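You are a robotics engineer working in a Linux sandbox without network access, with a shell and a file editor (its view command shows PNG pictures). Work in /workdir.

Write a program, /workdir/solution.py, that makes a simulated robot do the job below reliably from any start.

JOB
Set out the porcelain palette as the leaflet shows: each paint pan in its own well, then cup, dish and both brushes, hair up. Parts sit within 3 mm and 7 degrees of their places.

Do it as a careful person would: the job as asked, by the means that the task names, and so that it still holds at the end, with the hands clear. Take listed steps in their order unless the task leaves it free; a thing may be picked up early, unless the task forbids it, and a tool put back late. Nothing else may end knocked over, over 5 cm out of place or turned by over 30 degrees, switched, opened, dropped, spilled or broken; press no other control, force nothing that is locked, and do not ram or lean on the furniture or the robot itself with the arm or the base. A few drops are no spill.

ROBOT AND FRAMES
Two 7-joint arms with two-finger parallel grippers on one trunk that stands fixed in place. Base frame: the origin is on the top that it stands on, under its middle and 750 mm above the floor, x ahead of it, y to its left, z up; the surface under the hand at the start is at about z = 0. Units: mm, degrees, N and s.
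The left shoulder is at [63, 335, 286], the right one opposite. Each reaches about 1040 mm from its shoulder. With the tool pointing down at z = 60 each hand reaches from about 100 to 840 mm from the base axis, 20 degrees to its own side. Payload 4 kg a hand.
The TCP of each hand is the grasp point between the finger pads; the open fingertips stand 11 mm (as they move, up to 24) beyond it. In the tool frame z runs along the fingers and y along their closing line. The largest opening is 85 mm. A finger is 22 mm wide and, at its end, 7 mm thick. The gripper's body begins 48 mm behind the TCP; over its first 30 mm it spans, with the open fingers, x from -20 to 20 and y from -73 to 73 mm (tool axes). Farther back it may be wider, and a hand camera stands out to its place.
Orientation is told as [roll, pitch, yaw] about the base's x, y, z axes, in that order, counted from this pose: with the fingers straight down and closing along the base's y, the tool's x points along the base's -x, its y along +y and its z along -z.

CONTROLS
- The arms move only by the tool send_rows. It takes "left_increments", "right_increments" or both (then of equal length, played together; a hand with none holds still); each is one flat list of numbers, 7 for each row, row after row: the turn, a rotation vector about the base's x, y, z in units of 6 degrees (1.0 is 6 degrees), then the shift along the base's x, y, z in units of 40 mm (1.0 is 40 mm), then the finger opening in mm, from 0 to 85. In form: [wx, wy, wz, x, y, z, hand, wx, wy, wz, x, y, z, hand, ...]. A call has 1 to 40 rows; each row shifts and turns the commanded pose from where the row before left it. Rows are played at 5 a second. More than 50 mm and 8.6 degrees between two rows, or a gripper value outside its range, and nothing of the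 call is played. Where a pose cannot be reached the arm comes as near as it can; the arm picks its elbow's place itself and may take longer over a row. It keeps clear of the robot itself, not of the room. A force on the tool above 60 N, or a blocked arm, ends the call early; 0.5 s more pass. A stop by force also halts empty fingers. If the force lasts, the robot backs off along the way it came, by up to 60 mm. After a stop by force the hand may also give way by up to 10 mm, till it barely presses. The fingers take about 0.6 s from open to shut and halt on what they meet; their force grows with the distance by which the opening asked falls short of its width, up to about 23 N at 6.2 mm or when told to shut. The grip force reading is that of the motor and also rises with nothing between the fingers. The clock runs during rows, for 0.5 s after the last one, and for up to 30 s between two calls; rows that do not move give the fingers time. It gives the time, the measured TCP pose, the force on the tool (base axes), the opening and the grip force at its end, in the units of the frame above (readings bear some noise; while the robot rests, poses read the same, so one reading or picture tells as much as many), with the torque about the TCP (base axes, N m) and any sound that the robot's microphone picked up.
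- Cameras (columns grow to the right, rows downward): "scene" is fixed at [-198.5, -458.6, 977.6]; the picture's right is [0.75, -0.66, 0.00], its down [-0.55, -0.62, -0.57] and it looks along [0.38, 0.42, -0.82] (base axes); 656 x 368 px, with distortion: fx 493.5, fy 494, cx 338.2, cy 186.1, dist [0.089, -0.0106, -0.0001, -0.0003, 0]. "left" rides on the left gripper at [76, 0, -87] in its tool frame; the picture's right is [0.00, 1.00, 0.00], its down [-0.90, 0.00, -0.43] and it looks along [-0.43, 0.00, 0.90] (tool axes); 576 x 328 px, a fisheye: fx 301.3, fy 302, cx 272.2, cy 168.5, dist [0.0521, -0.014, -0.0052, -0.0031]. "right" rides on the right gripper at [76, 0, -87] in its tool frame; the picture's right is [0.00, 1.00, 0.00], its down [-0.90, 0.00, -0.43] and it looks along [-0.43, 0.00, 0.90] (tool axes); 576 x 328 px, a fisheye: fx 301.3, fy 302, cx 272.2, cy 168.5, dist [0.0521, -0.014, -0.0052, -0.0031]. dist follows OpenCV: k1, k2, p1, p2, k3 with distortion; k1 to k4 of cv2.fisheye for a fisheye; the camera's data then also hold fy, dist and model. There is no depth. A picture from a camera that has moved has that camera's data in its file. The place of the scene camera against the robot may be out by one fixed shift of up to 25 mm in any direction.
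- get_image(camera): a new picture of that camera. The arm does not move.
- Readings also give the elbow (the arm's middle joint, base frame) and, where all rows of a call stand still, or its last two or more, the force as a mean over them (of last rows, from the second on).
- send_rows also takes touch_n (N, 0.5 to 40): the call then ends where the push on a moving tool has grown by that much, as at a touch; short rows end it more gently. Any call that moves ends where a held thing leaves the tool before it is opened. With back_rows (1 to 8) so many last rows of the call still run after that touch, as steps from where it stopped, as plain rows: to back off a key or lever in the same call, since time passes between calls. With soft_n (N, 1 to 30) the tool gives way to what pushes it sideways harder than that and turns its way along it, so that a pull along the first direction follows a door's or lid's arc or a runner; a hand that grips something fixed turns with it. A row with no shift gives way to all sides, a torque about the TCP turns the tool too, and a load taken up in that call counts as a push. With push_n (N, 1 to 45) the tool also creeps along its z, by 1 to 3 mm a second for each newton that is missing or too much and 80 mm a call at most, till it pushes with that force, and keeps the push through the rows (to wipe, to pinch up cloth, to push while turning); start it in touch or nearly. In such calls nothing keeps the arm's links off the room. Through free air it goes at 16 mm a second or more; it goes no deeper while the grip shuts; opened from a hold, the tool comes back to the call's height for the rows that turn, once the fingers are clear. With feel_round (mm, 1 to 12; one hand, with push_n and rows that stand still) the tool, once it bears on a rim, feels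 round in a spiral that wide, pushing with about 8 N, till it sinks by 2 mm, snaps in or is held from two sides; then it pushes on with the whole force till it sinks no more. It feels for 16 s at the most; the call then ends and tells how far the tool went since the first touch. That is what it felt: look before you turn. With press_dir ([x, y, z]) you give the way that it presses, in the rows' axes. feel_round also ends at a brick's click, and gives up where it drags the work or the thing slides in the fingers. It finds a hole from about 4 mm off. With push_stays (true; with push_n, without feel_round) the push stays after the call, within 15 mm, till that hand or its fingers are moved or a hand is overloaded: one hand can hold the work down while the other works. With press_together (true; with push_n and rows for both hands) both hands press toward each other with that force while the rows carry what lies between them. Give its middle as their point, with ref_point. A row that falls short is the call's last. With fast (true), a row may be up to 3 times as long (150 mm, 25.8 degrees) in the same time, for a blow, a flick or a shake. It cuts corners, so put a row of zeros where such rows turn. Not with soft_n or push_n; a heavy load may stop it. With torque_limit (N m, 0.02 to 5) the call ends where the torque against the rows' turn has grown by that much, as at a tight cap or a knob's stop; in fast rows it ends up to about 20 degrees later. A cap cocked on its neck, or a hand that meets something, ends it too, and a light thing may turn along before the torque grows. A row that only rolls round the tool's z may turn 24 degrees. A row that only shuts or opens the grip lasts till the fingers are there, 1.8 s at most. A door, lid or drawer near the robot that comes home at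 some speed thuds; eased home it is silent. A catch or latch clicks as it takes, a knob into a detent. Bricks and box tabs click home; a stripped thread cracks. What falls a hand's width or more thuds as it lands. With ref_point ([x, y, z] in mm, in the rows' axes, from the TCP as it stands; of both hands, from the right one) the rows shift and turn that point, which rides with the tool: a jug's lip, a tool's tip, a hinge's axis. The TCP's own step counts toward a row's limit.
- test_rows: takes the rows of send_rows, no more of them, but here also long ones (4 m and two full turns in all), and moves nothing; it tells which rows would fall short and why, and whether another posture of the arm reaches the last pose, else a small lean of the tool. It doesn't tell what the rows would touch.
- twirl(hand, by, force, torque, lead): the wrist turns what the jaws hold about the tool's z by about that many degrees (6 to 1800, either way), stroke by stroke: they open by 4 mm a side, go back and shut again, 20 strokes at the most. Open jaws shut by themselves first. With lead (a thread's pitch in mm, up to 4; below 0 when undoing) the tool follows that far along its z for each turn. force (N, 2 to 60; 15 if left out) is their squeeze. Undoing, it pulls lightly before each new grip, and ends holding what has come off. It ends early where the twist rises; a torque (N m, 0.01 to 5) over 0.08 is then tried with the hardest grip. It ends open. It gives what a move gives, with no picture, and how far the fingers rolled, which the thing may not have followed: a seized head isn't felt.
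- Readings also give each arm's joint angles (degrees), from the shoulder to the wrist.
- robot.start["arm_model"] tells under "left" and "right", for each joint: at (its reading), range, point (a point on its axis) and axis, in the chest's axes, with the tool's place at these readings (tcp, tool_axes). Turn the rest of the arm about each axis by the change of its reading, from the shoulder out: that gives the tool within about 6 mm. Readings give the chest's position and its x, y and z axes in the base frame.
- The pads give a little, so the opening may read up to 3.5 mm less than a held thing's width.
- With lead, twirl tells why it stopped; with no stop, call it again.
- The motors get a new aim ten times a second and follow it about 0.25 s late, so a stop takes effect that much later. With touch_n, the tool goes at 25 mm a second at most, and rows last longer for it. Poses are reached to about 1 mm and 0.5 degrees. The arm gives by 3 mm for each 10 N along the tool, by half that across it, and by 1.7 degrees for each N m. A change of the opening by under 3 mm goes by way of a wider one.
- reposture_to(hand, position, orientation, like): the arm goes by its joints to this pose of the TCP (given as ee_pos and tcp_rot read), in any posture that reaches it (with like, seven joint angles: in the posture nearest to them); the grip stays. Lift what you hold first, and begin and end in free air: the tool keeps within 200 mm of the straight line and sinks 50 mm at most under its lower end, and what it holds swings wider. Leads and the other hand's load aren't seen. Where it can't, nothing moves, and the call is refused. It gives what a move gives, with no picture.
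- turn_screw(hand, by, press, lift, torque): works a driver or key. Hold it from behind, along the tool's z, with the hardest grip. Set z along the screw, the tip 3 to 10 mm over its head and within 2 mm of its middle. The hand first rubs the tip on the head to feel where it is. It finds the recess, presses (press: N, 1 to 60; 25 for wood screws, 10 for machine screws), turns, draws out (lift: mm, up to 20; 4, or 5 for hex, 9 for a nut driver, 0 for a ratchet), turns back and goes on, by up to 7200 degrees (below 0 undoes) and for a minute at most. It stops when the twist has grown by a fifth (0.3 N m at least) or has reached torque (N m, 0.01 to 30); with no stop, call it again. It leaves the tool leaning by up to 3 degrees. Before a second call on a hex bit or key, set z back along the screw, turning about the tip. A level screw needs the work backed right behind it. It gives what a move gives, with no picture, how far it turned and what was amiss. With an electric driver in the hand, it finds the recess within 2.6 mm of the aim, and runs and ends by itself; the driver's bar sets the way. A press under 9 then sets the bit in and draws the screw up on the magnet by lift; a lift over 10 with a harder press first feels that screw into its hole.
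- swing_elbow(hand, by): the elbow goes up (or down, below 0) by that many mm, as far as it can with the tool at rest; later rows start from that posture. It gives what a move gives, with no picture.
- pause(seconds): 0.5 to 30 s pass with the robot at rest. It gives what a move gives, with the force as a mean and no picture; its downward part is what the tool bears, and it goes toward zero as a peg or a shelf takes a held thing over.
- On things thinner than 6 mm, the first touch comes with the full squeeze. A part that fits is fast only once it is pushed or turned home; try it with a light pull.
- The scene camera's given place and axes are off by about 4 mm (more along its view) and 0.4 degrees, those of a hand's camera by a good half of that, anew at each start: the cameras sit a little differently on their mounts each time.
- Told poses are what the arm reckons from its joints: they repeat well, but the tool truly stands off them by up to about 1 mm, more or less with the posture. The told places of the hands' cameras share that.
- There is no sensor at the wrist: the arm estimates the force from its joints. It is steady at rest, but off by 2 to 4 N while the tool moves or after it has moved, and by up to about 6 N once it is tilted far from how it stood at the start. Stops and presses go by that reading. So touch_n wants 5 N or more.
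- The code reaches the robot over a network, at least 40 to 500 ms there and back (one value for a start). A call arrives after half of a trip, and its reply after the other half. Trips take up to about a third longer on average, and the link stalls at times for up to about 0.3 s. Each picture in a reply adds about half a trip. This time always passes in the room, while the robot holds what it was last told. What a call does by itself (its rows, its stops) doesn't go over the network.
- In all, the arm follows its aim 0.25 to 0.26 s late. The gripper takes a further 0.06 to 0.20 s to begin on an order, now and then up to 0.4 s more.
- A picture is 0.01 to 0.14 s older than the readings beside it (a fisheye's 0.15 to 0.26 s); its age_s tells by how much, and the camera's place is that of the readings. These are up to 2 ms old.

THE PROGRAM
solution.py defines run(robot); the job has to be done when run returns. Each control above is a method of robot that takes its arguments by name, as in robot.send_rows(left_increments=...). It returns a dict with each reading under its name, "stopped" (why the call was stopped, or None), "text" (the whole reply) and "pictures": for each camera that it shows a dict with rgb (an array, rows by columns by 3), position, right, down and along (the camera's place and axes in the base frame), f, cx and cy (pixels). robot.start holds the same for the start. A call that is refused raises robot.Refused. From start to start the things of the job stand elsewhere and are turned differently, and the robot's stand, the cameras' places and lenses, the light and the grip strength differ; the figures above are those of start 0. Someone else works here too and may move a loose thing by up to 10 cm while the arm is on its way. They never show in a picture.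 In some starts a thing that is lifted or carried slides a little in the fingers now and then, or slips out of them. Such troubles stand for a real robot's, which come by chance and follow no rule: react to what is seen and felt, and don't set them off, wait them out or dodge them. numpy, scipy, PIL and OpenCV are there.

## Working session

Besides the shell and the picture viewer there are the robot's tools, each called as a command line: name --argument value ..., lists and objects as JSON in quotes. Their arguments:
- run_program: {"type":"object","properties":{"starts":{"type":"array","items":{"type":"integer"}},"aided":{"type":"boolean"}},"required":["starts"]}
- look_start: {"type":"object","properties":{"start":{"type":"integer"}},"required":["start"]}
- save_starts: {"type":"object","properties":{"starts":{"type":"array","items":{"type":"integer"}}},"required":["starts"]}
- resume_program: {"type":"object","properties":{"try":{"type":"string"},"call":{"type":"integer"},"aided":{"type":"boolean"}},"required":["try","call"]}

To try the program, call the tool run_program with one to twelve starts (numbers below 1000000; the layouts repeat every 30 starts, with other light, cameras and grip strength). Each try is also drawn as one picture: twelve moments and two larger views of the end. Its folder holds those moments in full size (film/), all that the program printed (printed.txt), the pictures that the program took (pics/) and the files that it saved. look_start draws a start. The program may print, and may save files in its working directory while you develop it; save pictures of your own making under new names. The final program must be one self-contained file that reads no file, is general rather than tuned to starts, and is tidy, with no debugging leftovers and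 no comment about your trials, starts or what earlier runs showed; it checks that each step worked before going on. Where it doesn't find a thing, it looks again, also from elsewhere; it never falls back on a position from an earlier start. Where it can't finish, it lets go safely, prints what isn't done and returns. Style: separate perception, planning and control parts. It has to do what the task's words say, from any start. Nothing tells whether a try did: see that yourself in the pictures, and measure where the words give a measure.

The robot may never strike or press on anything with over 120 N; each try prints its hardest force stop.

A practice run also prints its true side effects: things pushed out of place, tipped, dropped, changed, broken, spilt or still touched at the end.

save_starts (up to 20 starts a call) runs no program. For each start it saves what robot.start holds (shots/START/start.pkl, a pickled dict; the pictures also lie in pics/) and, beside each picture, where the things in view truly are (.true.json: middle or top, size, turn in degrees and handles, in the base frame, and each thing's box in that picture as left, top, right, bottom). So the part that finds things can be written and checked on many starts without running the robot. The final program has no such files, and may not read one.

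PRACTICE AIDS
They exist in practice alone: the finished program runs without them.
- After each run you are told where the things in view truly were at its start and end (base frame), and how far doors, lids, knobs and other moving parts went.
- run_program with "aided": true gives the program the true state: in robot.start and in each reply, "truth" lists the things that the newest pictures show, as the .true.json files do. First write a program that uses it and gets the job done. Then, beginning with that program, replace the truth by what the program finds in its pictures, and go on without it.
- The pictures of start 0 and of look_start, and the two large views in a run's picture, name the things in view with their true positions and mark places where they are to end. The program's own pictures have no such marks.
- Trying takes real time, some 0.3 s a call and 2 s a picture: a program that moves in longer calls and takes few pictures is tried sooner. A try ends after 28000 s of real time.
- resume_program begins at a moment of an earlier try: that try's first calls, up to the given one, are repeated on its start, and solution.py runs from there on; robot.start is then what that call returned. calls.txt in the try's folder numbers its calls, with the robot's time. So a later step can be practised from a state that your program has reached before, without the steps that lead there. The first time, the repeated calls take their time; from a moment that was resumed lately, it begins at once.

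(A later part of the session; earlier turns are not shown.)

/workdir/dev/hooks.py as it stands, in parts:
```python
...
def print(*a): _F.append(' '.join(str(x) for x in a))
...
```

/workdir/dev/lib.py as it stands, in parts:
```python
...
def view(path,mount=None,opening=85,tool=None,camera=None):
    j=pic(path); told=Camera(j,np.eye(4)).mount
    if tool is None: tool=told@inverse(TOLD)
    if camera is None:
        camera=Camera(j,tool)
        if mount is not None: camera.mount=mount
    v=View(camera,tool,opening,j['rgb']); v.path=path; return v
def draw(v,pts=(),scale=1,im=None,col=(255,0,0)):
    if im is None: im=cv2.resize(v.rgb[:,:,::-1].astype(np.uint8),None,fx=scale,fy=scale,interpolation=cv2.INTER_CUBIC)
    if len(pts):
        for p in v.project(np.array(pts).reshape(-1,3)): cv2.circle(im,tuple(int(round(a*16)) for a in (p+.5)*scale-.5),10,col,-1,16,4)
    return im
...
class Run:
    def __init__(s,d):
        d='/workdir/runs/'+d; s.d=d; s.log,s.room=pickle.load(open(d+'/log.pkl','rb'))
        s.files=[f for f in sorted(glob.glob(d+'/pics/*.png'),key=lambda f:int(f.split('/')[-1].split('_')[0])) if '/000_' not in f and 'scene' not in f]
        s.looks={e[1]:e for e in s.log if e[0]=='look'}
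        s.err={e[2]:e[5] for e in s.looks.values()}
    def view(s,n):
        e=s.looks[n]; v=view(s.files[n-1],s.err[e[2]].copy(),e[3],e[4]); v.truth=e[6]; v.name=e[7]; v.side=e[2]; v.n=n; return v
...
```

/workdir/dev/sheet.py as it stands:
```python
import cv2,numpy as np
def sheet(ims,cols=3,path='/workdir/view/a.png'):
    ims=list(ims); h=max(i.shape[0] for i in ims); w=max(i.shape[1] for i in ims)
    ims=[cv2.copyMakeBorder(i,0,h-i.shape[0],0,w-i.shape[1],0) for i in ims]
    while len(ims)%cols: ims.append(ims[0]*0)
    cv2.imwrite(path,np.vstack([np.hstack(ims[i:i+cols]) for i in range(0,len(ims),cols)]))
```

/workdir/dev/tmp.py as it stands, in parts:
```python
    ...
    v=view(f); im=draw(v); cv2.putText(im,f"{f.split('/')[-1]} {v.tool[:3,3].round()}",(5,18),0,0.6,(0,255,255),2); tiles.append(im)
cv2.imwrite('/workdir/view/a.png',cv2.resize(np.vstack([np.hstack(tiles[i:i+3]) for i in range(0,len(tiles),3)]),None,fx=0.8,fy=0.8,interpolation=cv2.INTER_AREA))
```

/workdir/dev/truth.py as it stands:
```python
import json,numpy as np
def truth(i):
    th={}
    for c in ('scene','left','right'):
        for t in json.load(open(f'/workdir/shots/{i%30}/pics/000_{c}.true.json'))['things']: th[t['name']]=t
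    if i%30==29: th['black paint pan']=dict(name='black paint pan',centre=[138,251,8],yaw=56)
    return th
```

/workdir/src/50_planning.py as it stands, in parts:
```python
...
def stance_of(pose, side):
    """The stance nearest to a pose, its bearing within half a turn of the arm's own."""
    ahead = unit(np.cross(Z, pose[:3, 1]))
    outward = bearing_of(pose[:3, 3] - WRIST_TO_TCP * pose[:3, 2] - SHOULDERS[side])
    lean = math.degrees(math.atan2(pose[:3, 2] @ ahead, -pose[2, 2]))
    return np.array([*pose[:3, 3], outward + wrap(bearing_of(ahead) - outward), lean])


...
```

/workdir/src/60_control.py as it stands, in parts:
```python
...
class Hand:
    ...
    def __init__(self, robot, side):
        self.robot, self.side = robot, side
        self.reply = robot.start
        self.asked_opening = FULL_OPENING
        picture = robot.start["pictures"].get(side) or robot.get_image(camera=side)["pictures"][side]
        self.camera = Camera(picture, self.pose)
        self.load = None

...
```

run_program --starts '[124,125,126,127,128,129,130,131,132,133,149,151]'

```text
start 124: the program ran to its end; ended at 878 s after 516 calls; force stops 0; side effects: none; picture: runs/037_start124/film.png
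truly, at the start (base frame, mm): porcelain palette middle [309.0, -25.0, 23.0], turned 21.0 degrees; yellow paint pan middle [443.0, -380.0, 8.0], turned 69.0 degrees; orange paint pan middle [242.0, 139.0, 8.0], turned -153.0 degrees; red paint pan middle [350.0, -203.0, 8.0], turned 177.0 degrees; pink paint pan middle [375.0, 218.0, 8.0], turned -82.0 degrees; purple paint pan middle [447.0, 283.0, 8.0], turned -176.0 degrees; blue paint pan middle [274.0, -262.0, 8.0], turned 60.0 degrees; teal paint pan middle [350.0, 362.0, 8.0], turned 46.0 degrees; green paint pan middle [505.0, -359.0, 8.0], turned 129.0 degrees; ochre paint pan middle [191.0, -226.0, 8.0], turned -45.0 degrees; brown paint pan middle [433.0, -225.0, 8.0], turned -124.0 degrees; grey paint pan middle [411.0, 167.0, 8.0], turned 67.0 degrees; black paint pan middle [298.0, 291.0, 8.0], turned 24.0 degrees; water cup middle [558.0, 301.0, 25.0], turned 15.0 degrees; mixing dish middle [306.0, 206.0, 10.0], turned 64.0 degrees; red mop brush middle [308.0, -386.0, 20.0], turned -98.0 degrees
truly, at the end (base frame, mm): porcelain palette middle [309.0, -25.0, 23.0], turned 21.0 degrees; yellow paint pan middle [215.0, -69.0, 17.0], turned -159.0 degrees; orange paint pan middle [254.0, -55.0, 17.0], turned -159.0 degrees; red paint pan middle [293.0, -40.0, 17.0], turned -159.0 degrees; pink paint pan middle [331.0, -25.0, 17.0], turned -159.0 degrees; purple paint pan middle [369.0, -12.0, 17.0], turned -159.0 degrees; blue paint pan middle [408.0, 3.0, 17.0], turned 21.0 degrees; teal paint pan middle [233.0, -117.0, 17.0], turned 20.0 degrees; green paint pan middle [272.0, -103.0, 17.0], turned -159.0 degrees; ochre paint pan middle [310.0, -89.0, 17.0], turned 21.0 degrees; brown paint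 pan middle [349.0, -74.0, 17.0], turned -159.0 degrees; grey paint pan middle [387.0, -59.0, 17.0], turned 21.0 degrees; black paint pan middle [426.0, -44.0, 17.0], turned 20.0 degrees; water cup middle [204.0, -10.0, 35.0], turned 20.0 degrees; mixing dish middle [273.0, 16.0, 20.0], turned 21.0 degrees; red mop brush middle [343.0, 43.0, 105.0], turned -119.0 degrees
red pan: the fingers closed to 0.0 mm
green pan: it slipped from the fingers
The palette is set out.

start 125: the program ran to its end; ended at 873 s after 431 calls; force stops 0; side effects: none; picture: runs/037_start125/film.png
truly, at the start (base frame, mm): porcelain palette middle [370.0, -140.0, 23.0], turned -90.0 degrees; yellow paint pan middle [422.0, -337.0, 8.0], turned 107.0 degrees; orange paint pan middle [434.0, 206.0, 8.0], turned 144.0 degrees; red paint pan middle [541.0, -417.0, 8.0], turned -44.0 degrees; pink paint pan middle [146.0, -98.0, 8.0], turned -129.0 degrees; purple paint pan middle [493.0, 170.0, 8.0], turned -120.0 degrees; blue paint pan middle [490.0, -129.0, 8.0], turned -47.0 degrees; teal paint pan middle [370.0, 207.0, 8.0], turned 44.0 degrees; green paint pan middle [496.0, -247.0, 8.0], turned -172.0 degrees; ochre paint pan middle [172.0, -426.0, 8.0], turned 60.0 degrees; brown paint pan middle [219.0, -263.0, 8.0], turned -144.0 degrees; grey paint pan middle [447.0, 120.0, 8.0], turned 60.0 degrees; black paint pan middle [224.0, 281.0, 8.0], turned 55.0 degrees; water cup middle [136.0, 165.0, 25.0], turned 163.0 degrees; mixing dish middle [226.0, 40.0, 10.0], turned -45.0 degrees; red mop brush middle [331.0, -525.0, 20.0], turned -94.0 degrees
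truly, at the end (base frame, mm): porcelain palette middle [370.0, -140.0, 23.0], turned -90.0 degrees; yellow paint pan middle [361.0, -38.0, 17.0], turned 90.0 degrees; orange paint pan middle [361.0, -78.0, 17.0], turned 90.0 degrees; red paint pan middle [361.0, -119.0, 17.0], turned 89.0 degrees; pink paint pan middle [361.0, -160.0, 17.0], turned -90.0 degrees; purple paint pan middle [361.0, -201.0, 17.0], turned -90.0 degrees; blue paint pan middle [361.0, -243.0, 17.0], turned -90.0 degrees; teal paint pan middle [310.0, -38.0, 17.0], turned 90.0 degrees; green paint pan middle [310.0, -78.0, 17.0], turned -90.0 degrees; ochre paint pan middle [310.0, -119.0, 17.0], turned 90.0 degrees; brown paint pan middle [310.0, -160.0, 17.0], turned -90.0 degrees; grey paint pan middle [310.0, -201.0, 17.0], turned 90.0 degrees; black paint pan middle [310.0, -242.0, 17.0], turned 90.0 degrees; water cup middle [420.0, -48.0, 35.0], turned 163.0 degrees; mixing dish middle [421.0, -122.0, 20.0], turned 0.0 degrees; red mop brush middle [421.0, -196.0, 105.0], turned -165.0 degrees
teal pan: the fingers closed to 0.0 mm
The palette is set out.

start 126: the program ran to its end; ended at 855 s after 469 calls; force stops 0; side effects: none; picture: runs/037_start126/film.png
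truly, at the start (base frame, mm): porcelain palette middle [292.0, 150.0, 23.0], turned -79.0 degrees; yellow paint pan middle [119.0, 26.0, 8.0], turned 112.0 degrees; orange paint pan middle [441.0, 261.0, 8.0], turned 156.0 degrees; red paint pan middle [391.0, -118.0, 8.0], turned -60.0 degrees; pink paint pan middle [446.0, 109.0, 8.0], turned -39.0 degrees; purple paint pan middle [76.0, 418.0, 8.0], turned -13.0 degrees; blue paint pan middle [307.0, -352.0, 8.0], turned -81.0 degrees; teal paint pan middle [438.0, 511.0, 8.0], turned -37.0 degrees; green paint pan middle [432.0, -41.0, 8.0], turned 36.0 degrees; ochre paint pan middle [407.0, -202.0, 8.0], turned 154.0 degrees; brown paint pan middle [216.0, -98.0, 8.0], turned 48.0 degrees; grey paint pan middle [260.0, 386.0, 8.0], turned -78.0 degrees; black paint pan middle [265.0, 453.0, 8.0], turned -52.0 degrees; water cup middle [344.0, 380.0, 25.0], turned 33.0 degrees; mixing dish middle [317.0, 553.0, 10.0], turned 179.0 degrees; red mop brush middle [280.0, -221.0, 20.0], turned -63.0 degrees
truly, at the end (base frame, mm): porcelain palette middle [292.0, 149.0, 23.0], turned -79.0 degrees; yellow paint pan middle [264.0, 248.0, 17.0], turned 101.0 degrees; orange paint pan middle [271.0, 208.0, 17.0], turned 101.0 degrees; red paint pan middle [280.0, 168.0, 17.0], turned -79.0 degrees; pink paint pan middle [287.0, 128.0, 17.0], turned -79.0 degrees; purple paint pan middle [295.0, 87.0, 17.0], turned 100.0 degrees; blue paint pan middle [303.0, 47.0, 17.0], turned -79.0 degrees; teal paint pan middle [214.0, 238.0, 17.0], turned -79.0 degrees; green paint pan middle [222.0, 198.0, 17.0], turned 101.0 degrees; ochre paint pan middle [229.0, 157.0, 17.0], turned 102.0 degrees; brown paint pan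 middle [237.0, 117.0, 17.0], turned 101.0 degrees; grey paint pan middle [245.0, 77.0, 17.0], turned -79.0 degrees; black paint pan middle [253.0, 37.0, 17.0], turned -79.0 degrees; water cup middle [324.0, 250.0, 35.0], turned 29.0 degrees; mixing dish middle [338.0, 177.0, 20.0], turned 102.0 degrees; red mop brush middle [352.0, 104.0, 105.0], turned -105.0 degrees
The palette is set out.

start 127: the program ran to its end; ended at 673 s after 415 calls; force stops 0; side effects: none; picture: runs/037_start127/film.png
truly, at the start (base frame, mm): porcelain palette middle [381.0, 100.0, 23.0], turned -10.0 degrees; yellow paint pan middle [498.0, -49.0, 8.0], turned 171.0 degrees; orange paint pan middle [199.0, 477.0, 8.0], turned -158.0 degrees; red paint pan middle [240.0, -134.0, 8.0], turned -3.0 degrees; pink paint pan middle [201.0, -28.0, 8.0], turned -139.0 degrees; purple paint pan middle [408.0, 509.0, 8.0], turned -41.0 degrees; blue paint pan middle [419.0, -203.0, 8.0], turned 95.0 degrees; teal paint pan middle [401.0, 271.0, 8.0], turned -98.0 degrees; green paint pan middle [389.0, -70.0, 8.0], turned 43.0 degrees; ochre paint pan middle [319.0, -53.0, 8.0], turned -133.0 degrees; brown paint pan middle [446.0, -149.0, 8.0], turned -2.0 degrees; grey paint pan middle [557.0, 426.0, 8.0], turned 27.0 degrees; black paint pan middle [353.0, 301.0, 8.0], turned 21.0 degrees; water cup middle [209.0, 356.0, 25.0], turned 2.0 degrees; mixing dish middle [544.0, 334.0, 10.0], turned -173.0 degrees; red mop brush middle [298.0, -264.0, 20.0], turned -86.0 degrees
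truly, at the end (base frame, mm): porcelain palette middle [381.0, 100.0, 23.0], turned -10.0 degrees; yellow paint pan middle [279.0, 109.0, 17.0], turned 170.0 degrees; orange paint pan middle [320.0, 102.0, 17.0], turned 171.0 degrees; red paint pan middle [360.0, 95.0, 17.0], turned -10.0 degrees; pink paint pan middle [400.0, 89.0, 17.0], turned 170.0 degrees; purple paint pan middle [440.0, 81.0, 17.0], turned -9.0 degrees; blue paint pan middle [481.0, 74.0, 17.0], turned 171.0 degrees; teal paint pan middle [270.0, 59.0, 17.0], turned 170.0 degrees; green paint pan middle [311.0, 52.0, 17.0], turned -9.0 degrees; ochre paint pan middle [351.0, 45.0, 17.0], turned 170.0 degrees; brown paint pan middle [392.0, 38.0, 17.0], turned -9.0 degrees; grey paint pan middle [432.0, 31.0, 17.0], turned -9.0 degrees; black paint pan middle [472.0, 25.0, 17.0], turned -10.0 degrees; water cup middle [299.0, 166.0, 35.0], turned 7.0 degrees; mixing dish middle [373.0, 154.0, 20.0], turned -100.0 degrees; red mop brush middle [445.0, 142.0, 105.0], turned -105.0 degrees
The palette is set out.

start 128: the program ran to its end; ended at 804 s after 444 calls; force stops 0; side effects: none; picture: runs/037_start128/film.png
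truly, at the start (base frame, mm): porcelain palette middle [350.0, 2.0, 23.0], turned -80.0 degrees; yellow paint pan middle [125.0, -47.0, 8.0], turned -175.0 degrees; orange paint pan middle [251.0, 249.0, 8.0], turned 55.0 degrees; red paint pan middle [266.0, -199.0, 8.0], turned 0.0 degrees; pink paint pan middle [446.0, 206.0, 8.0], turned -160.0 degrees; purple paint pan middle [263.0, 303.0, 8.0], turned 39.0 degrees; blue paint pan middle [182.0, -126.0, 8.0], turned 65.0 degrees; teal paint pan middle [202.0, 59.0, 8.0], turned -8.0 degrees; green paint pan middle [177.0, -47.0, 8.0], turned 55.0 degrees; ochre paint pan middle [104.0, 29.0, 8.0], turned -69.0 degrees; brown paint pan middle [315.0, -201.0, 8.0], turned -170.0 degrees; grey paint pan middle [166.0, 136.0, 8.0], turned 8.0 degrees; black paint pan middle [111.0, 239.0, 8.0], turned 158.0 degrees; water cup middle [511.0, 347.0, 25.0], turned 58.0 degrees; mixing dish middle [262.0, 422.0, 10.0], turned 109.0 degrees; red mop brush middle [277.0, -353.0, 20.0], turned -84.0 degrees
truly, at the end (base frame, mm): porcelain palette middle [350.0, 2.0, 23.0], turned -80.0 degrees; yellow paint pan middle [323.0, 101.0, 17.0], turned -80.0 degrees; orange paint pan middle [331.0, 61.0, 17.0], turned 100.0 degrees; red paint pan middle [337.0, 20.0, 17.0], turned 100.0 degrees; pink paint pan middle [345.0, -20.0, 17.0], turned -80.0 degrees; purple paint pan middle [352.0, -61.0, 17.0], turned -80.0 degrees; blue paint pan middle [359.0, -101.0, 17.0], turned 100.0 degrees; teal paint pan middle [274.0, 92.0, 17.0], turned -80.0 degrees; green paint pan middle [281.0, 52.0, 17.0], turned 100.0 degrees; ochre paint pan middle [288.0, 11.0, 17.0], turned -79.0 degrees; brown paint pan middle [294.0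, -29.0, 17.0], turned -80.0 degrees; grey paint pan middle [302.0, -69.0, 17.0], turned -80.0 degrees; black paint pan middle [309.0, -110.0, 17.0], turned 100.0 degrees; water cup middle [384.0, 101.0, 35.0], turned 54.0 degrees; mixing dish middle [398.0, 28.0, 20.0], turned 10.0 degrees; red mop brush middle [410.0, -44.0, 105.0], turned -151.0 degrees
The palette is set out.

start 129: the program ran to its end; ended at 725 s after 443 calls; force stops 0; side effects: none; picture: runs/037_start129/film.png
truly, at the start (base frame, mm): porcelain palette middle [331.0, 35.0, 23.0], turned -90.0 degrees; yellow paint pan middle [199.0, -358.0, 8.0], turned -9.0 degrees; orange paint pan middle [322.0, 451.0, 8.0], turned 55.0 degrees; red paint pan middle [348.0, -161.0, 8.0], turned 146.0 degrees; pink paint pan middle [247.0, 252.0, 8.0], turned 126.0 degrees; purple paint pan middle [185.0, 458.0, 8.0], turned 68.0 degrees; blue paint pan middle [109.0, -2.0, 8.0], turned 84.0 degrees; teal paint pan middle [266.0, 310.0, 8.0], turned 145.0 degrees; green paint pan middle [223.0, -126.0, 8.0], turned 81.0 degrees; ochre paint pan middle [140.0, -56.0, 8.0], turned -132.0 degrees; brown paint pan middle [364.0, -222.0, 8.0], turned -55.0 degrees; grey paint pan middle [431.0, 273.0, 8.0], turned -162.0 degrees; black paint pan middle [453.0, 126.0, 8.0], turned 88.0 degrees; water cup middle [365.0, 306.0, 25.0], turned 32.0 degrees; mixing dish middle [180.0, 71.0, 10.0], turned -68.0 degrees; red mop brush middle [348.0, -357.0, 20.0], turned -102.0 degrees
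truly, at the end (base frame, mm): porcelain palette middle [331.0, 35.0, 23.0], turned -90.0 degrees; yellow paint pan middle [323.0, 137.0, 17.0], turned 90.0 degrees; orange paint pan middle [323.0, 96.0, 17.0], turned 90.0 degrees; red paint pan middle [323.0, 55.0, 17.0], turned 90.0 degrees; pink paint pan middle [323.0, 15.0, 17.0], turned 90.0 degrees; purple paint pan middle [322.0, -27.0, 17.0], turned -90.0 degrees; blue paint pan middle [322.0, -68.0, 17.0], turned 90.0 degrees; teal paint pan middle [272.0, 138.0, 17.0], turned 90.0 degrees; green paint pan middle [272.0, 96.0, 17.0], turned 90.0 degrees; ochre paint pan middle [271.0, 55.0, 17.0], turned -90.0 degrees; brown paint pan middle [272.0, 14.0, 17.0], turned -90.0 degrees; grey paint pan middle [272.0, -27.0, 17.0], turned -90.0 degrees; black paint pan middle [271.0, -68.0, 17.0], turned 91.0 degrees; water cup middle [383.0, 126.0, 35.0], turned 32.0 degrees; mixing dish middle [383.0, 53.0, 20.0], turned -90.0 degrees; red mop brush middle [382.0, -22.0, 105.0], turned -149.0 degrees
The palette is set out.

start 130: the program ran to its end; ended at 722 s after 437 calls; force stops 0; side effects: none; picture: runs/037_start130/film.png
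truly, at the start (base frame, mm): porcelain palette middle [381.0, 136.0, 23.0], turned -175.0 degrees; yellow paint pan middle [381.0, -72.0, 8.0], turned 73.0 degrees; orange paint pan middle [171.0, 270.0, 8.0], turned 138.0 degrees; red paint pan middle [445.0, 5.0, 8.0], turned 108.0 degrees; pink paint pan middle [202.0, 170.0, 8.0], turned 118.0 degrees; purple paint pan middle [192.0, 218.0, 8.0], turned 82.0 degrees; blue paint pan middle [483.0, -134.0, 8.0], turned -125.0 degrees; teal paint pan middle [266.0, 467.0, 8.0], turned 111.0 degrees; green paint pan middle [273.0, -177.0, 8.0], turned 89.0 degrees; ochre paint pan middle [282.0, -114.0, 8.0], turned -71.0 degrees; brown paint pan middle [387.0, -17.0, 8.0], turned -26.0 degrees; grey paint pan middle [408.0, 349.0, 8.0], turned 55.0 degrees; black paint pan middle [390.0, 455.0, 8.0], turned 108.0 degrees; water cup middle [440.0, 524.0, 25.0], turned -56.0 degrees; mixing dish middle [476.0, 337.0, 10.0], turned 175.0 degrees; red mop brush middle [487.0, -294.0, 20.0], turned -70.0 degrees
truly, at the end (base frame, mm): porcelain palette middle [381.0, 136.0, 23.0], turned -175.0 degrees; yellow paint pan middle [482.0, 153.0, 17.0], turned 5.0 degrees; orange paint pan middle [441.0, 149.0, 17.0], turned -175.0 degrees; red paint pan middle [401.0, 146.0, 17.0], turned -175.0 degrees; pink paint pan middle [360.0, 142.0, 17.0], turned -175.0 degrees; purple paint pan middle [319.0, 139.0, 17.0], turned 5.0 degrees; blue paint pan middle [279.0, 136.0, 17.0], turned -175.0 degrees; teal paint pan middle [479.0, 203.0, 17.0], turned -175.0 degrees; green paint pan middle [437.0, 200.0, 17.0], turned 5.0 degrees; ochre paint pan middle [397.0, 197.0, 17.0], turned 5.0 degrees; brown paint pan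 middle [356.0, 193.0, 17.0], turned 5.0 degrees; grey paint pan middle [315.0, 190.0, 17.0], turned 5.0 degrees; black paint pan middle [274.0, 186.0, 17.0], turned 5.0 degrees; water cup middle [477.0, 93.0, 35.0], turned -52.0 degrees; mixing dish middle [404.0, 86.0, 20.0], turned -175.0 degrees; red mop brush middle [330.0, 80.0, 105.0], turned -105.0 degrees
The palette is set out.

start 131: the program ran to its end; ended at 656 s after 407 calls; force stops 0; side effects: none; picture: runs/037_start131/film.png
truly, at the start (base frame, mm): porcelain palette middle [319.0, 38.0, 23.0], turned 174.0 degrees; yellow paint pan middle [327.0, -195.0, 8.0], turned 96.0 degrees; orange paint pan middle [375.0, 213.0, 8.0], turned -92.0 degrees; red paint pan middle [117.0, -137.0, 8.0], turned 125.0 degrees; pink paint pan middle [216.0, 308.0, 8.0], turned -88.0 degrees; purple paint pan middle [572.0, 349.0, 8.0], turned 144.0 degrees; blue paint pan middle [275.0, -150.0, 8.0], turned 24.0 degrees; teal paint pan middle [393.0, 286.0, 8.0], turned 77.0 degrees; green paint pan middle [203.0, -110.0, 8.0], turned -63.0 degrees; ochre paint pan middle [532.0, -170.0, 8.0], turned 7.0 degrees; brown paint pan middle [458.0, -194.0, 8.0], turned 158.0 degrees; grey paint pan middle [301.0, 359.0, 8.0], turned 6.0 degrees; black paint pan middle [480.0, 292.0, 8.0], turned -150.0 degrees; water cup middle [407.0, 498.0, 25.0], turned 82.0 degrees; mixing dish middle [157.0, 206.0, 10.0], turned 124.0 degrees; red mop brush middle [419.0, -334.0, 20.0], turned -99.0 degrees
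truly, at the end (base frame, mm): porcelain palette middle [319.0, 38.0, 23.0], turned 174.0 degrees; yellow paint pan middle [421.0, 36.0, 17.0], turned -6.0 degrees; orange paint pan middle [381.0, 41.0, 17.0], turned -6.0 degrees; red paint pan middle [340.0, 44.0, 17.0], turned 175.0 degrees; pink paint pan middle [299.0, 49.0, 17.0], turned -6.0 degrees; purple paint pan middle [258.0, 53.0, 17.0], turned -6.0 degrees; blue paint pan middle [218.0, 56.0, 17.0], turned -6.0 degrees; teal paint pan middle [426.0, 86.0, 17.0], turned -6.0 degrees; green paint pan middle [386.0, 91.0, 17.0], turned -6.0 degrees; ochre paint pan middle [345.0, 95.0, 17.0], turned -6.0 degrees; brown paint pan middle [304.0, 100.0, 17.0], turned 174.0 degrees; grey paint pan middle [264.0, 103.0, 17.0], turned -6.0 degrees; black paint pan middle [223.0, 108.0, 17.0], turned 174.0 degrees; water cup middle [405.0, -23.0, 35.0], turned 76.0 degrees; mixing dish middle [332.0, -15.0, 20.0], turned 84.0 degrees; red mop brush middle [258.0, -7.0, 105.0], turned -120.0 degrees
The palette is set out.

start 132: the program ran to its end; ended at 962 s after 515 calls; force stops 0; side effects: none; picture: runs/037_start132/film.png
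truly, at the start (base frame, mm): porcelain palette middle [215.0, 34.0, 23.0], turned -178.0 degrees; yellow paint pan middle [447.0, 103.0, 8.0], turned 25.0 degrees; orange paint pan middle [180.0, 227.0, 8.0], turned -165.0 degrees; red paint pan middle [260.0, -127.0, 8.0], turned -49.0 degrees; pink paint pan middle [463.0, 515.0, 8.0], turned 76.0 degrees; purple paint pan middle [469.0, 230.0, 8.0], turned 173.0 degrees; blue paint pan middle [394.0, 199.0, 8.0], turned 36.0 degrees; teal paint pan middle [296.0, 393.0, 8.0], turned -18.0 degrees; green paint pan middle [316.0, -338.0, 8.0], turned -126.0 degrees; ochre paint pan middle [169.0, -117.0, 8.0], turned 148.0 degrees; brown paint pan middle [418.0, -111.0, 8.0], turned -142.0 degrees; grey paint pan middle [395.0, 140.0, 8.0], turned 17.0 degrees; black paint pan middle [390.0, 436.0, 8.0], turned 74.0 degrees; water cup middle [577.0, 328.0, 25.0], turned 129.0 degrees; mixing dish middle [389.0, 290.0, 10.0], turned 113.0 degrees; red mop brush middle [370.0, -246.0, 20.0], turned -109.0 degrees
truly, at the end (base frame, mm): porcelain palette middle [187.0, 91.0, 23.0], turned -178.0 degrees; yellow paint pan middle [289.0, 104.0, 17.0], turned 2.0 degrees; orange paint pan middle [248.0, 102.0, 17.0], turned -178.0 degrees; red paint pan middle [207.0, 100.0, 17.0], turned 2.0 degrees; pink paint pan middle [166.0, 99.0, 17.0], turned 2.0 degrees; purple paint pan middle [125.0, 97.0, 17.0], turned -178.0 degrees; blue paint pan middle [84.0, 96.0, 17.0], turned 2.0 degrees; teal paint pan middle [287.0, 154.0, 17.0], turned 3.0 degrees; green paint pan middle [246.0, 153.0, 17.0], turned 2.0 degrees; ochre paint pan middle [205.0, 151.0, 17.0], turned -178.0 degrees; brown paint pan middle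 [164.0, 150.0, 17.0], turned -178.0 degrees; grey paint pan middle [124.0, 148.0, 17.0], turned 2.0 degrees; black paint pan middle [82.0, 147.0, 17.0], turned 2.0 degrees; water cup middle [281.0, 43.0, 35.0], turned 116.0 degrees; mixing dish middle [207.0, 40.0, 20.0], turned 92.0 degrees; red mop brush middle [132.0, 37.0, 105.0], turned -135.0 degrees
The palette is set out.

start 133: the program ran to its end; ended at 1852 s after 1004 calls; force stops 0; side effects: none; picture: runs/037_start133/film.png
truly, at the start (base frame, mm): porcelain palette middle [189.0, -160.0, 23.0], turned 177.0 degrees; yellow paint pan middle [390.0, -356.0, 8.0], turned -54.0 degrees; orange paint pan middle [330.0, -20.0, 8.0], turned -67.0 degrees; red paint pan middle [232.0, -492.0, 8.0], turned -121.0 degrees; pink paint pan middle [463.0, -138.0, 8.0], turned -3.0 degrees; purple paint pan middle [116.0, 40.0, 8.0], turned 69.0 degrees; blue paint pan middle [478.0, -206.0, 8.0], turned 108.0 degrees; teal paint pan middle [421.0, 108.0, 8.0], turned 130.0 degrees; green paint pan middle [198.0, -394.0, 8.0], turned 81.0 degrees; ochre paint pan middle [297.0, -399.0, 8.0], turned -101.0 degrees; brown paint pan middle [373.0, -272.0, 8.0], turned -82.0 degrees; grey paint pan middle [471.0, -61.0, 8.0], turned -95.0 degrees; black paint pan middle [371.0, 223.0, 8.0], turned -7.0 degrees; water cup middle [344.0, 70.0, 25.0], turned 159.0 degrees; mixing dish middle [164.0, 173.0, 10.0], turned 79.0 degrees; red mop brush middle [445.0, -497.0, 20.0], turned -80.0 degrees
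truly, at the end (base frame, mm): porcelain palette middle [189.0, -160.0, 23.0], turned 177.0 degrees; yellow paint pan middle [292.0, -157.0, 17.0], turned -3.0 degrees; orange paint pan middle [251.0, -155.0, 17.0], turned -3.0 degrees; red paint pan middle [210.0, -153.0, 17.0], turned -3.0 degrees; pink paint pan middle [169.0, -151.0, 17.0], turned -3.0 degrees; purple paint pan middle [128.0, -149.0, 17.0], turned -3.0 degrees; blue paint pan middle [87.0, -147.0, 17.0], turned 177.0 degrees; teal paint pan middle [294.0, -106.0, 17.0], turned 177.0 degrees; green paint pan middle [254.0, -104.0, 17.0], turned 177.0 degrees; ochre paint pan middle [213.0, -102.0, 17.0], turned -3.0 degrees; brown paint pan middle [171.0, -100.0, 17.0], turned -3.0 degrees; grey paint pan middle [131.0, -98.0, 17.0], turned 178.0 degrees; black paint pan middle [89.0, -95.0, 17.0], turned -3.0 degrees; water cup middle [278.0, -217.0, 35.0], turned 157.0 degrees; mixing dish middle [205.0, -213.0, 20.0], turned 87.0 degrees; red mop brush middle [131.0, -208.0, 105.0], turned 121.0 degrees
black brush: it doesn't go into its seat
black brush: it doesn't go into its seat
black brush: it doesn't go into its seat
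black brush: the left hand has no way there
Not done: black brush

start 149: the program ran to its end; ended at 714 s after 426 calls; force stops 0; side effects: none; picture: runs/037_start149/film.png
truly, at the start (base frame, mm): porcelain palette middle [284.0, 40.0, 23.0], turned 98.0 degrees; yellow paint pan middle [502.0, -424.0, 8.0], turned -31.0 degrees; orange paint pan middle [289.0, 254.0, 8.0], turned -82.0 degrees; red paint pan middle [437.0, -40.0, 8.0], turned -175.0 degrees; pink paint pan middle [601.0, 348.0, 8.0], turned -10.0 degrees; purple paint pan middle [173.0, 451.0, 8.0], turned 113.0 degrees; blue paint pan middle [426.0, -92.0, 8.0], turned -93.0 degrees; teal paint pan middle [56.0, 252.0, 8.0], turned 143.0 degrees; green paint pan middle [153.0, -165.0, 8.0], turned 18.0 degrees; ochre paint pan middle [306.0, -196.0, 8.0], turned 6.0 degrees; brown paint pan middle [542.0, -235.0, 8.0], turned -88.0 degrees; grey paint pan middle [462.0, 95.0, 8.0], turned -24.0 degrees; black paint pan middle [138.0, 251.0, 8.0], turned 56.0 degrees; water cup middle [337.0, 476.0, 25.0], turned 137.0 degrees; mixing dish middle [425.0, 268.0, 10.0], turned 116.0 degrees; red mop brush middle [322.0, -352.0, 20.0], turned -83.0 degrees
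truly, at the end (base frame, mm): porcelain palette middle [284.0, 40.0, 23.0], turned 98.0 degrees; yellow paint pan middle [307.0, -60.0, 17.0], turned -82.0 degrees; orange paint pan middle [302.0, -20.0, 17.0], turned -81.0 degrees; red paint pan middle [296.0, 21.0, 17.0], turned 98.0 degrees; pink paint pan middle [290.0, 61.0, 17.0], turned -81.0 degrees; purple paint pan middle [283.0, 102.0, 17.0], turned 99.0 degrees; blue paint pan middle [277.0, 143.0, 17.0], turned -82.0 degrees; teal paint pan middle [358.0, -53.0, 17.0], turned -81.0 degrees; green paint pan middle [352.0, -12.0, 17.0], turned 99.0 degrees; ochre paint pan middle [347.0, 28.0, 17.0], turned 98.0 degrees; brown paint pan middle [340.0, 69.0, 17.0], turned -82.0 degrees; grey paint pan middle [334.0, 110.0, 17.0], turned -81.0 degrees; black paint pan middle [328.0, 150.0, 17.0], turned 98.0 degrees; water cup middle [247.0, -59.0, 35.0], turned 130.0 degrees; mixing dish middle [236.0, 15.0, 20.0], turned 99.0 degrees; red mop brush middle [225.0, 88.0, 105.0], turned -120.0 degrees
black pan: the arm falls short of it
The palette is set out.

start 151: the program ran to its end; ended at 705 s after 453 calls; force stops 0; side effects: none; picture: runs/037_start151/film.png
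truly, at the start (base frame, mm): porcelain palette middle [387.0, 159.0, 23.0], turned 88.0 degrees; yellow paint pan middle [347.0, -239.0, 8.0], turned -150.0 degrees; orange paint pan middle [251.0, 259.0, 8.0], turned -137.0 degrees; red paint pan middle [246.0, 120.0, 8.0], turned 25.0 degrees; pink paint pan middle [216.0, 422.0, 8.0], turned -36.0 degrees; purple paint pan middle [430.0, 578.0, 8.0], turned 10.0 degrees; blue paint pan middle [174.0, -28.0, 8.0], turned 172.0 degrees; teal paint pan middle [191.0, 204.0, 8.0], turned -159.0 degrees; green paint pan middle [220.0, -22.0, 8.0], turned -84.0 degrees; ochre paint pan middle [309.0, -112.0, 8.0], turned -120.0 degrees; brown paint pan middle [366.0, -84.0, 8.0], turned -125.0 degrees; grey paint pan middle [351.0, 460.0, 8.0], turned 5.0 degrees; black paint pan middle [472.0, 353.0, 8.0], turned 167.0 degrees; water cup middle [585.0, 497.0, 25.0], turned 74.0 degrees; mixing dish middle [374.0, 384.0, 10.0], turned 41.0 degrees; red mop brush middle [477.0, -236.0, 20.0], turned -81.0 degrees
truly, at the end (base frame, mm): porcelain palette middle [386.0, 159.0, 23.0], turned 88.0 degrees; yellow paint pan middle [392.0, 56.0, 17.0], turned -92.0 degrees; orange paint pan middle [393.0, 97.0, 17.0], turned 88.0 degrees; red paint pan middle [395.0, 138.0, 17.0], turned -92.0 degrees; pink paint pan middle [395.0, 179.0, 17.0], turned -91.0 degrees; purple paint pan middle [397.0, 220.0, 17.0], turned -91.0 degrees; blue paint pan middle [397.0, 261.0, 17.0], turned 88.0 degrees; teal paint pan middle [443.0, 55.0, 17.0], turned 88.0 degrees; green paint pan middle [444.0, 95.0, 17.0], turned -92.0 degrees; ochre paint pan middle [446.0, 137.0, 17.0], turned -92.0 degrees; brown paint pan middle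 [447.0, 177.0, 17.0], turned -91.0 degrees; grey paint pan middle [447.0, 219.0, 17.0], turned -92.0 degrees; black paint pan middle [449.0, 259.0, 17.0], turned 88.0 degrees; water cup middle [332.0, 68.0, 35.0], turned 73.0 degrees; mixing dish middle [335.0, 143.0, 20.0], turned -2.0 degrees; red mop brush middle [336.0, 216.0, 105.0], turned -90.0 degrees
blue pan: the fingers closed to 0.0 mm
The palette is set out.
```

```bash
cd /workdir/dev && cat > pics.py <<'EOF'
# pics.py RUN_startN first count [cols] [scale]: sheet of the program's pictures with their call numbers
from lib import *
d='/workdir/runs/'+sys.argv[1]
fs=[f for f in sorted(glob.glob(d+'/pics/*.png'),key=lambda f:int(f.split('/')[-1].split('_')[0])) if '/000_' not in f]
g=[l.split()[0] for l in open(d+'/calls.txt') if 'get_image' in l][-len(fs):]
if len(sys.argv)==2:
    for i,f in enumerate(fs): v=view(f); print(i,g[i],f.split('_')[-1][0],stance_of(v.tool,'left' if 'left' in f else 'right').round().astype(int).tolist(),end=' | ')
    sys.exit()
idx=[int(a) for a in sys.argv[2].split(',')]; cols=int(sys.argv[3]) if len(sys.argv)>3 else 3; sc=float(sys.argv[4]) if len(sys.argv)>4 else 0.8
tiles=[]
for i in idx:
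    f=fs[i]; v=view(f); im=draw(v); cv2.putText(im,f"{i} call {g[i]} {f.split('_')[-1][0]} {stance_of(v.tool,'left' if 'left' in f else 'right').round().astype(int).tolist()}",(5,18),0,0.6,(0,255,255),2); tiles.append(im)
tiles+=[tiles[0]*0]*(-len(tiles)%cols)
cv2.imwrite('/workdir/view/a.png',cv2.resize(np.vstack([np.hstack(tiles[i:i+cols]) for i in range(0,len(tiles),cols)]),None,fx=sc,fy=sc,interpolation=cv2.INTER_AREA))
EOF
python3 pics.py 037_start133 | tr '|' '\n' | awk '$1>=92' | tr '\n' '|' | tr -d ',' | cut -c1-5000
```

```text
 92 473 l [16 -209 164 -180 -52] | 93 493 l [268 -343 115 -120 15] | 94 501 l [247 -376 27 -120 45] | 95 505 l [22 -207 174 -180 -45] | 96 525 l [268 -341 115 -120 15] | 97 539 l [246 -378 28 -121 22] | 98 552 l [268 -343 114 -120 15] | 99 560 l [245 -383 28 -120 22] | 100 573 l [268 -343 115 -120 15] | 101 581 l [244 -384 28 -120 21] | 102 594 l [269 -343 114 -120 14] | 103 602 l [245 -383 28 -120 22] | 104 615 l [270 -342 114 -120 15] | 105 623 l [245 -383 28 -120 22] | 106 636 r [309 -161 235 0 -15] | 107 639 r [126 -54 235 120 -16] | 108 644 l [268 -343 115 -120 15] | 109 661 l [247 -379 27 -121 45] | 110 665 l [23 -208 173 -180 -45] | 111 685 l [269 -344 115 -120 15] | 112 693 l [247 -379 28 -121 22] | 113 706 l [270 -343 115 -120 15] | 114 714 l [244 -384 28 -120 22] | 115 727 l [270 -342 114 -120 15] | 116 735 l [245 -382 28 -120 22] | 117 748 l [268 -342 114 -120 15] | 118 756 l [244 -383 28 -120 22] | 119 769 l [270 -342 116 -120 14] | 120 777 l [246 -382 28 -120 22] | 121 790 l [267 -343 115 -120 15] | 122 798 l [243 -384 28 -119 22] | 123 811 l [268 -343 115 -120 15] | 124 819 l [244 -383 28 -120 22] | 125 832 r [309 -161 235 0 -15] | 126 835 r [127 -54 235 120 -15] | 127 840 l [268 -343 114 -120 15] | 128 857 l [246 -378 28 -120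 45] | 129 878 l [267 -342 113 -120 15] | 130 884 l [243 -383 28 -120 21] | 131 895 l [268 -344 115 -120 15] | 132 901 l [243 -384 28 -121 22] | 133 912 l [268 -343 116 -120 15] | 134 918 l [246 -384 28 -120 22] | 135 929 l [269 -343 115 -120 15] | 136 935 l [245 -385 28 -121 22] | 137 946 l [268 -343 116 -120 15] | 138 952 l [245 -382 28 -120 22] | 139 963 l [269 -343 116 -120 15] | 140 969 l [246 -383 28 -120 22] | 141 980 l [269 -342 115 -120 15] | 142 986 l [244 -383 28 -119 22] | 143 999 r [311 -161 235 0 -15] | 144 1002 r [127 -54 236 120 -15] |
```

```bash
cd /workdir/dev && python3 pics.py 037_start133 | tr '|' '\n' | awk '$1>=78 && $1<92' | tr '\n' '|' | tr -d ','; python3 pics.py 037_start133 87,88,89,90,91,92,93,94,95,96,97,144 3 0.85; sed -n 330,460p ../src/50_planning.py
```

```text
 78 374 r [205 -214 97 -3 -20] | 79 380 r [230 -215 106 -3 -20] | 80 386 r [311 -162 235 0 -15] | 81 389 r [128 -55 236 120 -15] | 82 392 r [451 -495 147 20 0] | 83 398 r [426 -500 43 9 -30] | 84 411 l [269 -342 117 -120 15] | 85 417 l [244 -382 28 -120 30] | 86 421 l [198 -171 156 30 -60] | 87 428 l [202 -169 127 30 -60] | 88 433 r [441 -446 148 20 0] | 89 439 r [419 -451 42 9 -30] | 90 452 l [267 -344 114 -120 15] | 91 469 l [246 -382 27 -119 38] |                    if not any(grasp.is_like(other) for other in refused)]

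        if self.part.astray:
            return self.righting_move(grasps(True), stances_now)
        for grasp, release in self.transfers(grasps(False), seat):
            if course := self.course(grasp, release):
                return Move(grasp, release, course, seats=True)
        choice = grasps(True)[:6]
        for spot in itertools.islice(self.free_spots(self.part.kind, (self.part.pose + seat)[:3, 3] / 2), 300):
            for grasp, release in self.transfers(choice, spot)[:1]:
                if (self.transfers(self.grasps(replace(self.part, pose=spot), stances_now), seat)
                        and (course := self.course(grasp, release))):
                    return Move(grasp, release, course, seats=False)
        return None

    def righting_move(self, grasps, stances_now):
        """A move that turns a fallen part the right way up, or else takes it to where that can be done; or None."""
        for grasp in sorted(filter(Grasp.righting, grasps), key=lambda grasp: grasp.righting()[1])[:12]:
            if move := next(self.moves_to_table(grasp, grasp.righting()[0]), None):
                return move
        will_topple = np.abs(self.part.pose[2, :3]).max() < 0.93
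        for grasp in grasps[:4]:
            for move in itertools.islice(self.moves_to_table(grasp, grasp.stance[4]), 40):
                moved = replace(self.part, pose=tool_pose(move.release) @ grasp.held)
                if will_topple or any(map(Grasp.righting, self.grasps(moved, stances_now, True))):
                    return move
        return None

    def moves_to_table(self, grasp, lean):
        """Moves that let a part go on open table with the hand at a lean, the nearest first."""
        points = self.free_points(max(self.part.kind.size) / 2 + 40, (self.part.middle() + (340, 0, 0)) / 2)
        height = 1.5 - (grasp.balls[:, :3] @ tool_axes([0, 0, 0, 0, lean])[2] - grasp.balls[:, 3]).min()
        for point, turned in itertools.product(points[:30], (0, 30, -30, 60, -60, 100, -100)):
            release = stance_of(tool_pose(np.r_[point[:2], height, grasp.stance[3] + turned, lean]), grasp.side)
            if (strain(grasp.side, [release, grasp.waiting(release)]).max() < 0.9
                    and self.can_slide(grasp.side, release, release_opening(grasp.width))
                    and self.clearance(release, grasp.balls) > 1 and (course := self.course(grasp, release))):
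                yield Move(grasp, release, course, seats=False)

    def course(self, grasp, release):
        """All stances from a grasp's hover to the retreat from a release, or None if there is no route."""
        lifted = raised(grasp.stance, LIFT)
        route = next(self.routes(grasp.side, lifted, grasp.waiting(release), grasp.balls), None)
        return route and [grasp.stance, lifted, *route, raised(release, 30), release,
                          backed_off(release, HOVER_DISTANCE)]

    def free_points(self, room, near):
        """Points on the table with that much room round them, the nearest first."""
        step, height = 7.5, 6.0
        grid = level_grid((0, -600), (700, 601), step, height)
        free = ndimage.distance_transform_edt(self.distances(grid) > height - 0.1) * step > room
        points = grid[::4, ::4][free[::4, ::4]]
        points = points[(np.abs(points[:, :2] - (340, 0)) <= (160, 400)).all(1)]
        return points[np.argsort(np.linalg.norm(points[:, :2] - near[:2], axis=1))]

    def free_spots(self, kind, near):
        """Poses on open table where a part could wait, the nearest first."""
        for point in self.free_points(max(kind.size) / 2 + 30, near):
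            for yaw in range(0, 360 if kind is BRUSH else 180, 180 if kind is CUP else 30):
                flat = flat_pose(*point[:2], 0, yaw)
                yield lying(flat, BRUSH.size[0] / 2) if kind is BRUSH else flat

    def viewpoints(self, side, point, height, spin, best_lean=5.0):
        """Stances from which a hand's camera looks at a point, with its wrist turned by about spin."""
        options, toward_middle = [], unit(np.r_[(380, SHOULDERS[side][1] / 2) - point[:2], 0])
        for bearing, lean, higher, inward in itertools.product(range(0, 360, 20), range(-30, 31, 15), (0, 70), (0, 70)):
            aim = point + inward * toward_middle
            stance = stance_of(tool_pose(stance_with_camera_over(aim, height + higher, bearing, lean)), side)
            turned = stance[3] - bearing_of(stance[:3] - SHOULDERS[side])
            options.append((abs(turned - spin) / 40 + abs(lean - best_lean) / 25 + higher / 70 + inward / 50, stance))
        efforts = strain(side, np.array([stance for _, stance in options]))
        for index in np.argsort([cost for cost, _ in options] + efforts):
            stance = options[index][1]
            if efforts[index] < 0.9 and self.clearance(stance, hand_balls(FULL_OPENING)) > 20:
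                yield stance

    def routes(self, side, start, goal, balls):
        """Clear paths from one stance to another: straight up, across, maybe by a waypoint, and down."""
        waypoints = [None] + list(level_grid((180, -360), (540, 361), 80.0, 0).reshape(-1, 3)[:, :2])
        ways = []
        for rise, waypoint in itertools.product((0, 30, 70, 130, 200), waypoints):
            floor = min(start[2], goal[2]) + rise
            across = [raised(stance, max(floor - stance[2], 0)) for stance in (start, goal)]
            if waypoint is not None:
                first, second = (np.linalg.norm(stance[:2] - waypoint) for stance in across)
                middle = across[0] + (across[1] - across[0]) * first / (first + second + 1e-6)
                across.insert(1, np.r_[waypoint, middle[2:]])
            length = np.linalg.norm(np.diff(across, axis=0)[:, :3], axis=1).sum()
            ways.append((length + 3 * rise + 30 * (waypoint is not None), across))
        limit = max(1.05, strain(side, start)[0] + 0.05)
        room = min(7.0, self.clearance([raised(start, 100), raised(goal, 100)], balls) - 2)
        for _, across in sorted(ways, key=lambda way: way[0]):
            path = [start, *across, goal]
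            if (strain(side, in_steps(path, 30, 15)).max() <= limit
                    and self.clearance(in_steps([across[0], *across], 60, 25), balls) > room
                    and self.clearance(in_steps(across, 12, 6), balls) > room):
                yield path[1:]


def plan_move(world, part, seat, stances_now, refused):
    """The next move for a part, with a tight margin only if there is none with the usual one; or None."""
    moves = (Planner(world, part, margin).next_move(seat, stances_now, refused) for margin in (MARGIN, TIGHT_MARGIN))
    return next(filter(None, moves), None)


def aim_after_touch(target, eye, pose, kind, excess):
    """The target corrected for a part that met the rim so much higher than expected.

    A picture tells the direction of a part well and its distance badly, so the part truly is
    that much lower along the line of sight.
    """
    sight = carry(pose, Z * kind.size[2]) - eye
    return target + np.r_[sight / sight[2] * np.clip(excess, -2, 2), 0, 0]


def tipped_like(stance, side, brush):
    """A stance that holds a brush plumb, tipped ahead or back about the brush's foot as far as the brush is."""
    tool = tool_pose(stance)
    closing = tool[:3, 1]
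    return stance_of(tipped(tool, place_of(brush), closing * signed_angles(Z, brush[:3, 2], closing)), side)


def release_opening(width):
    return width + 9
```

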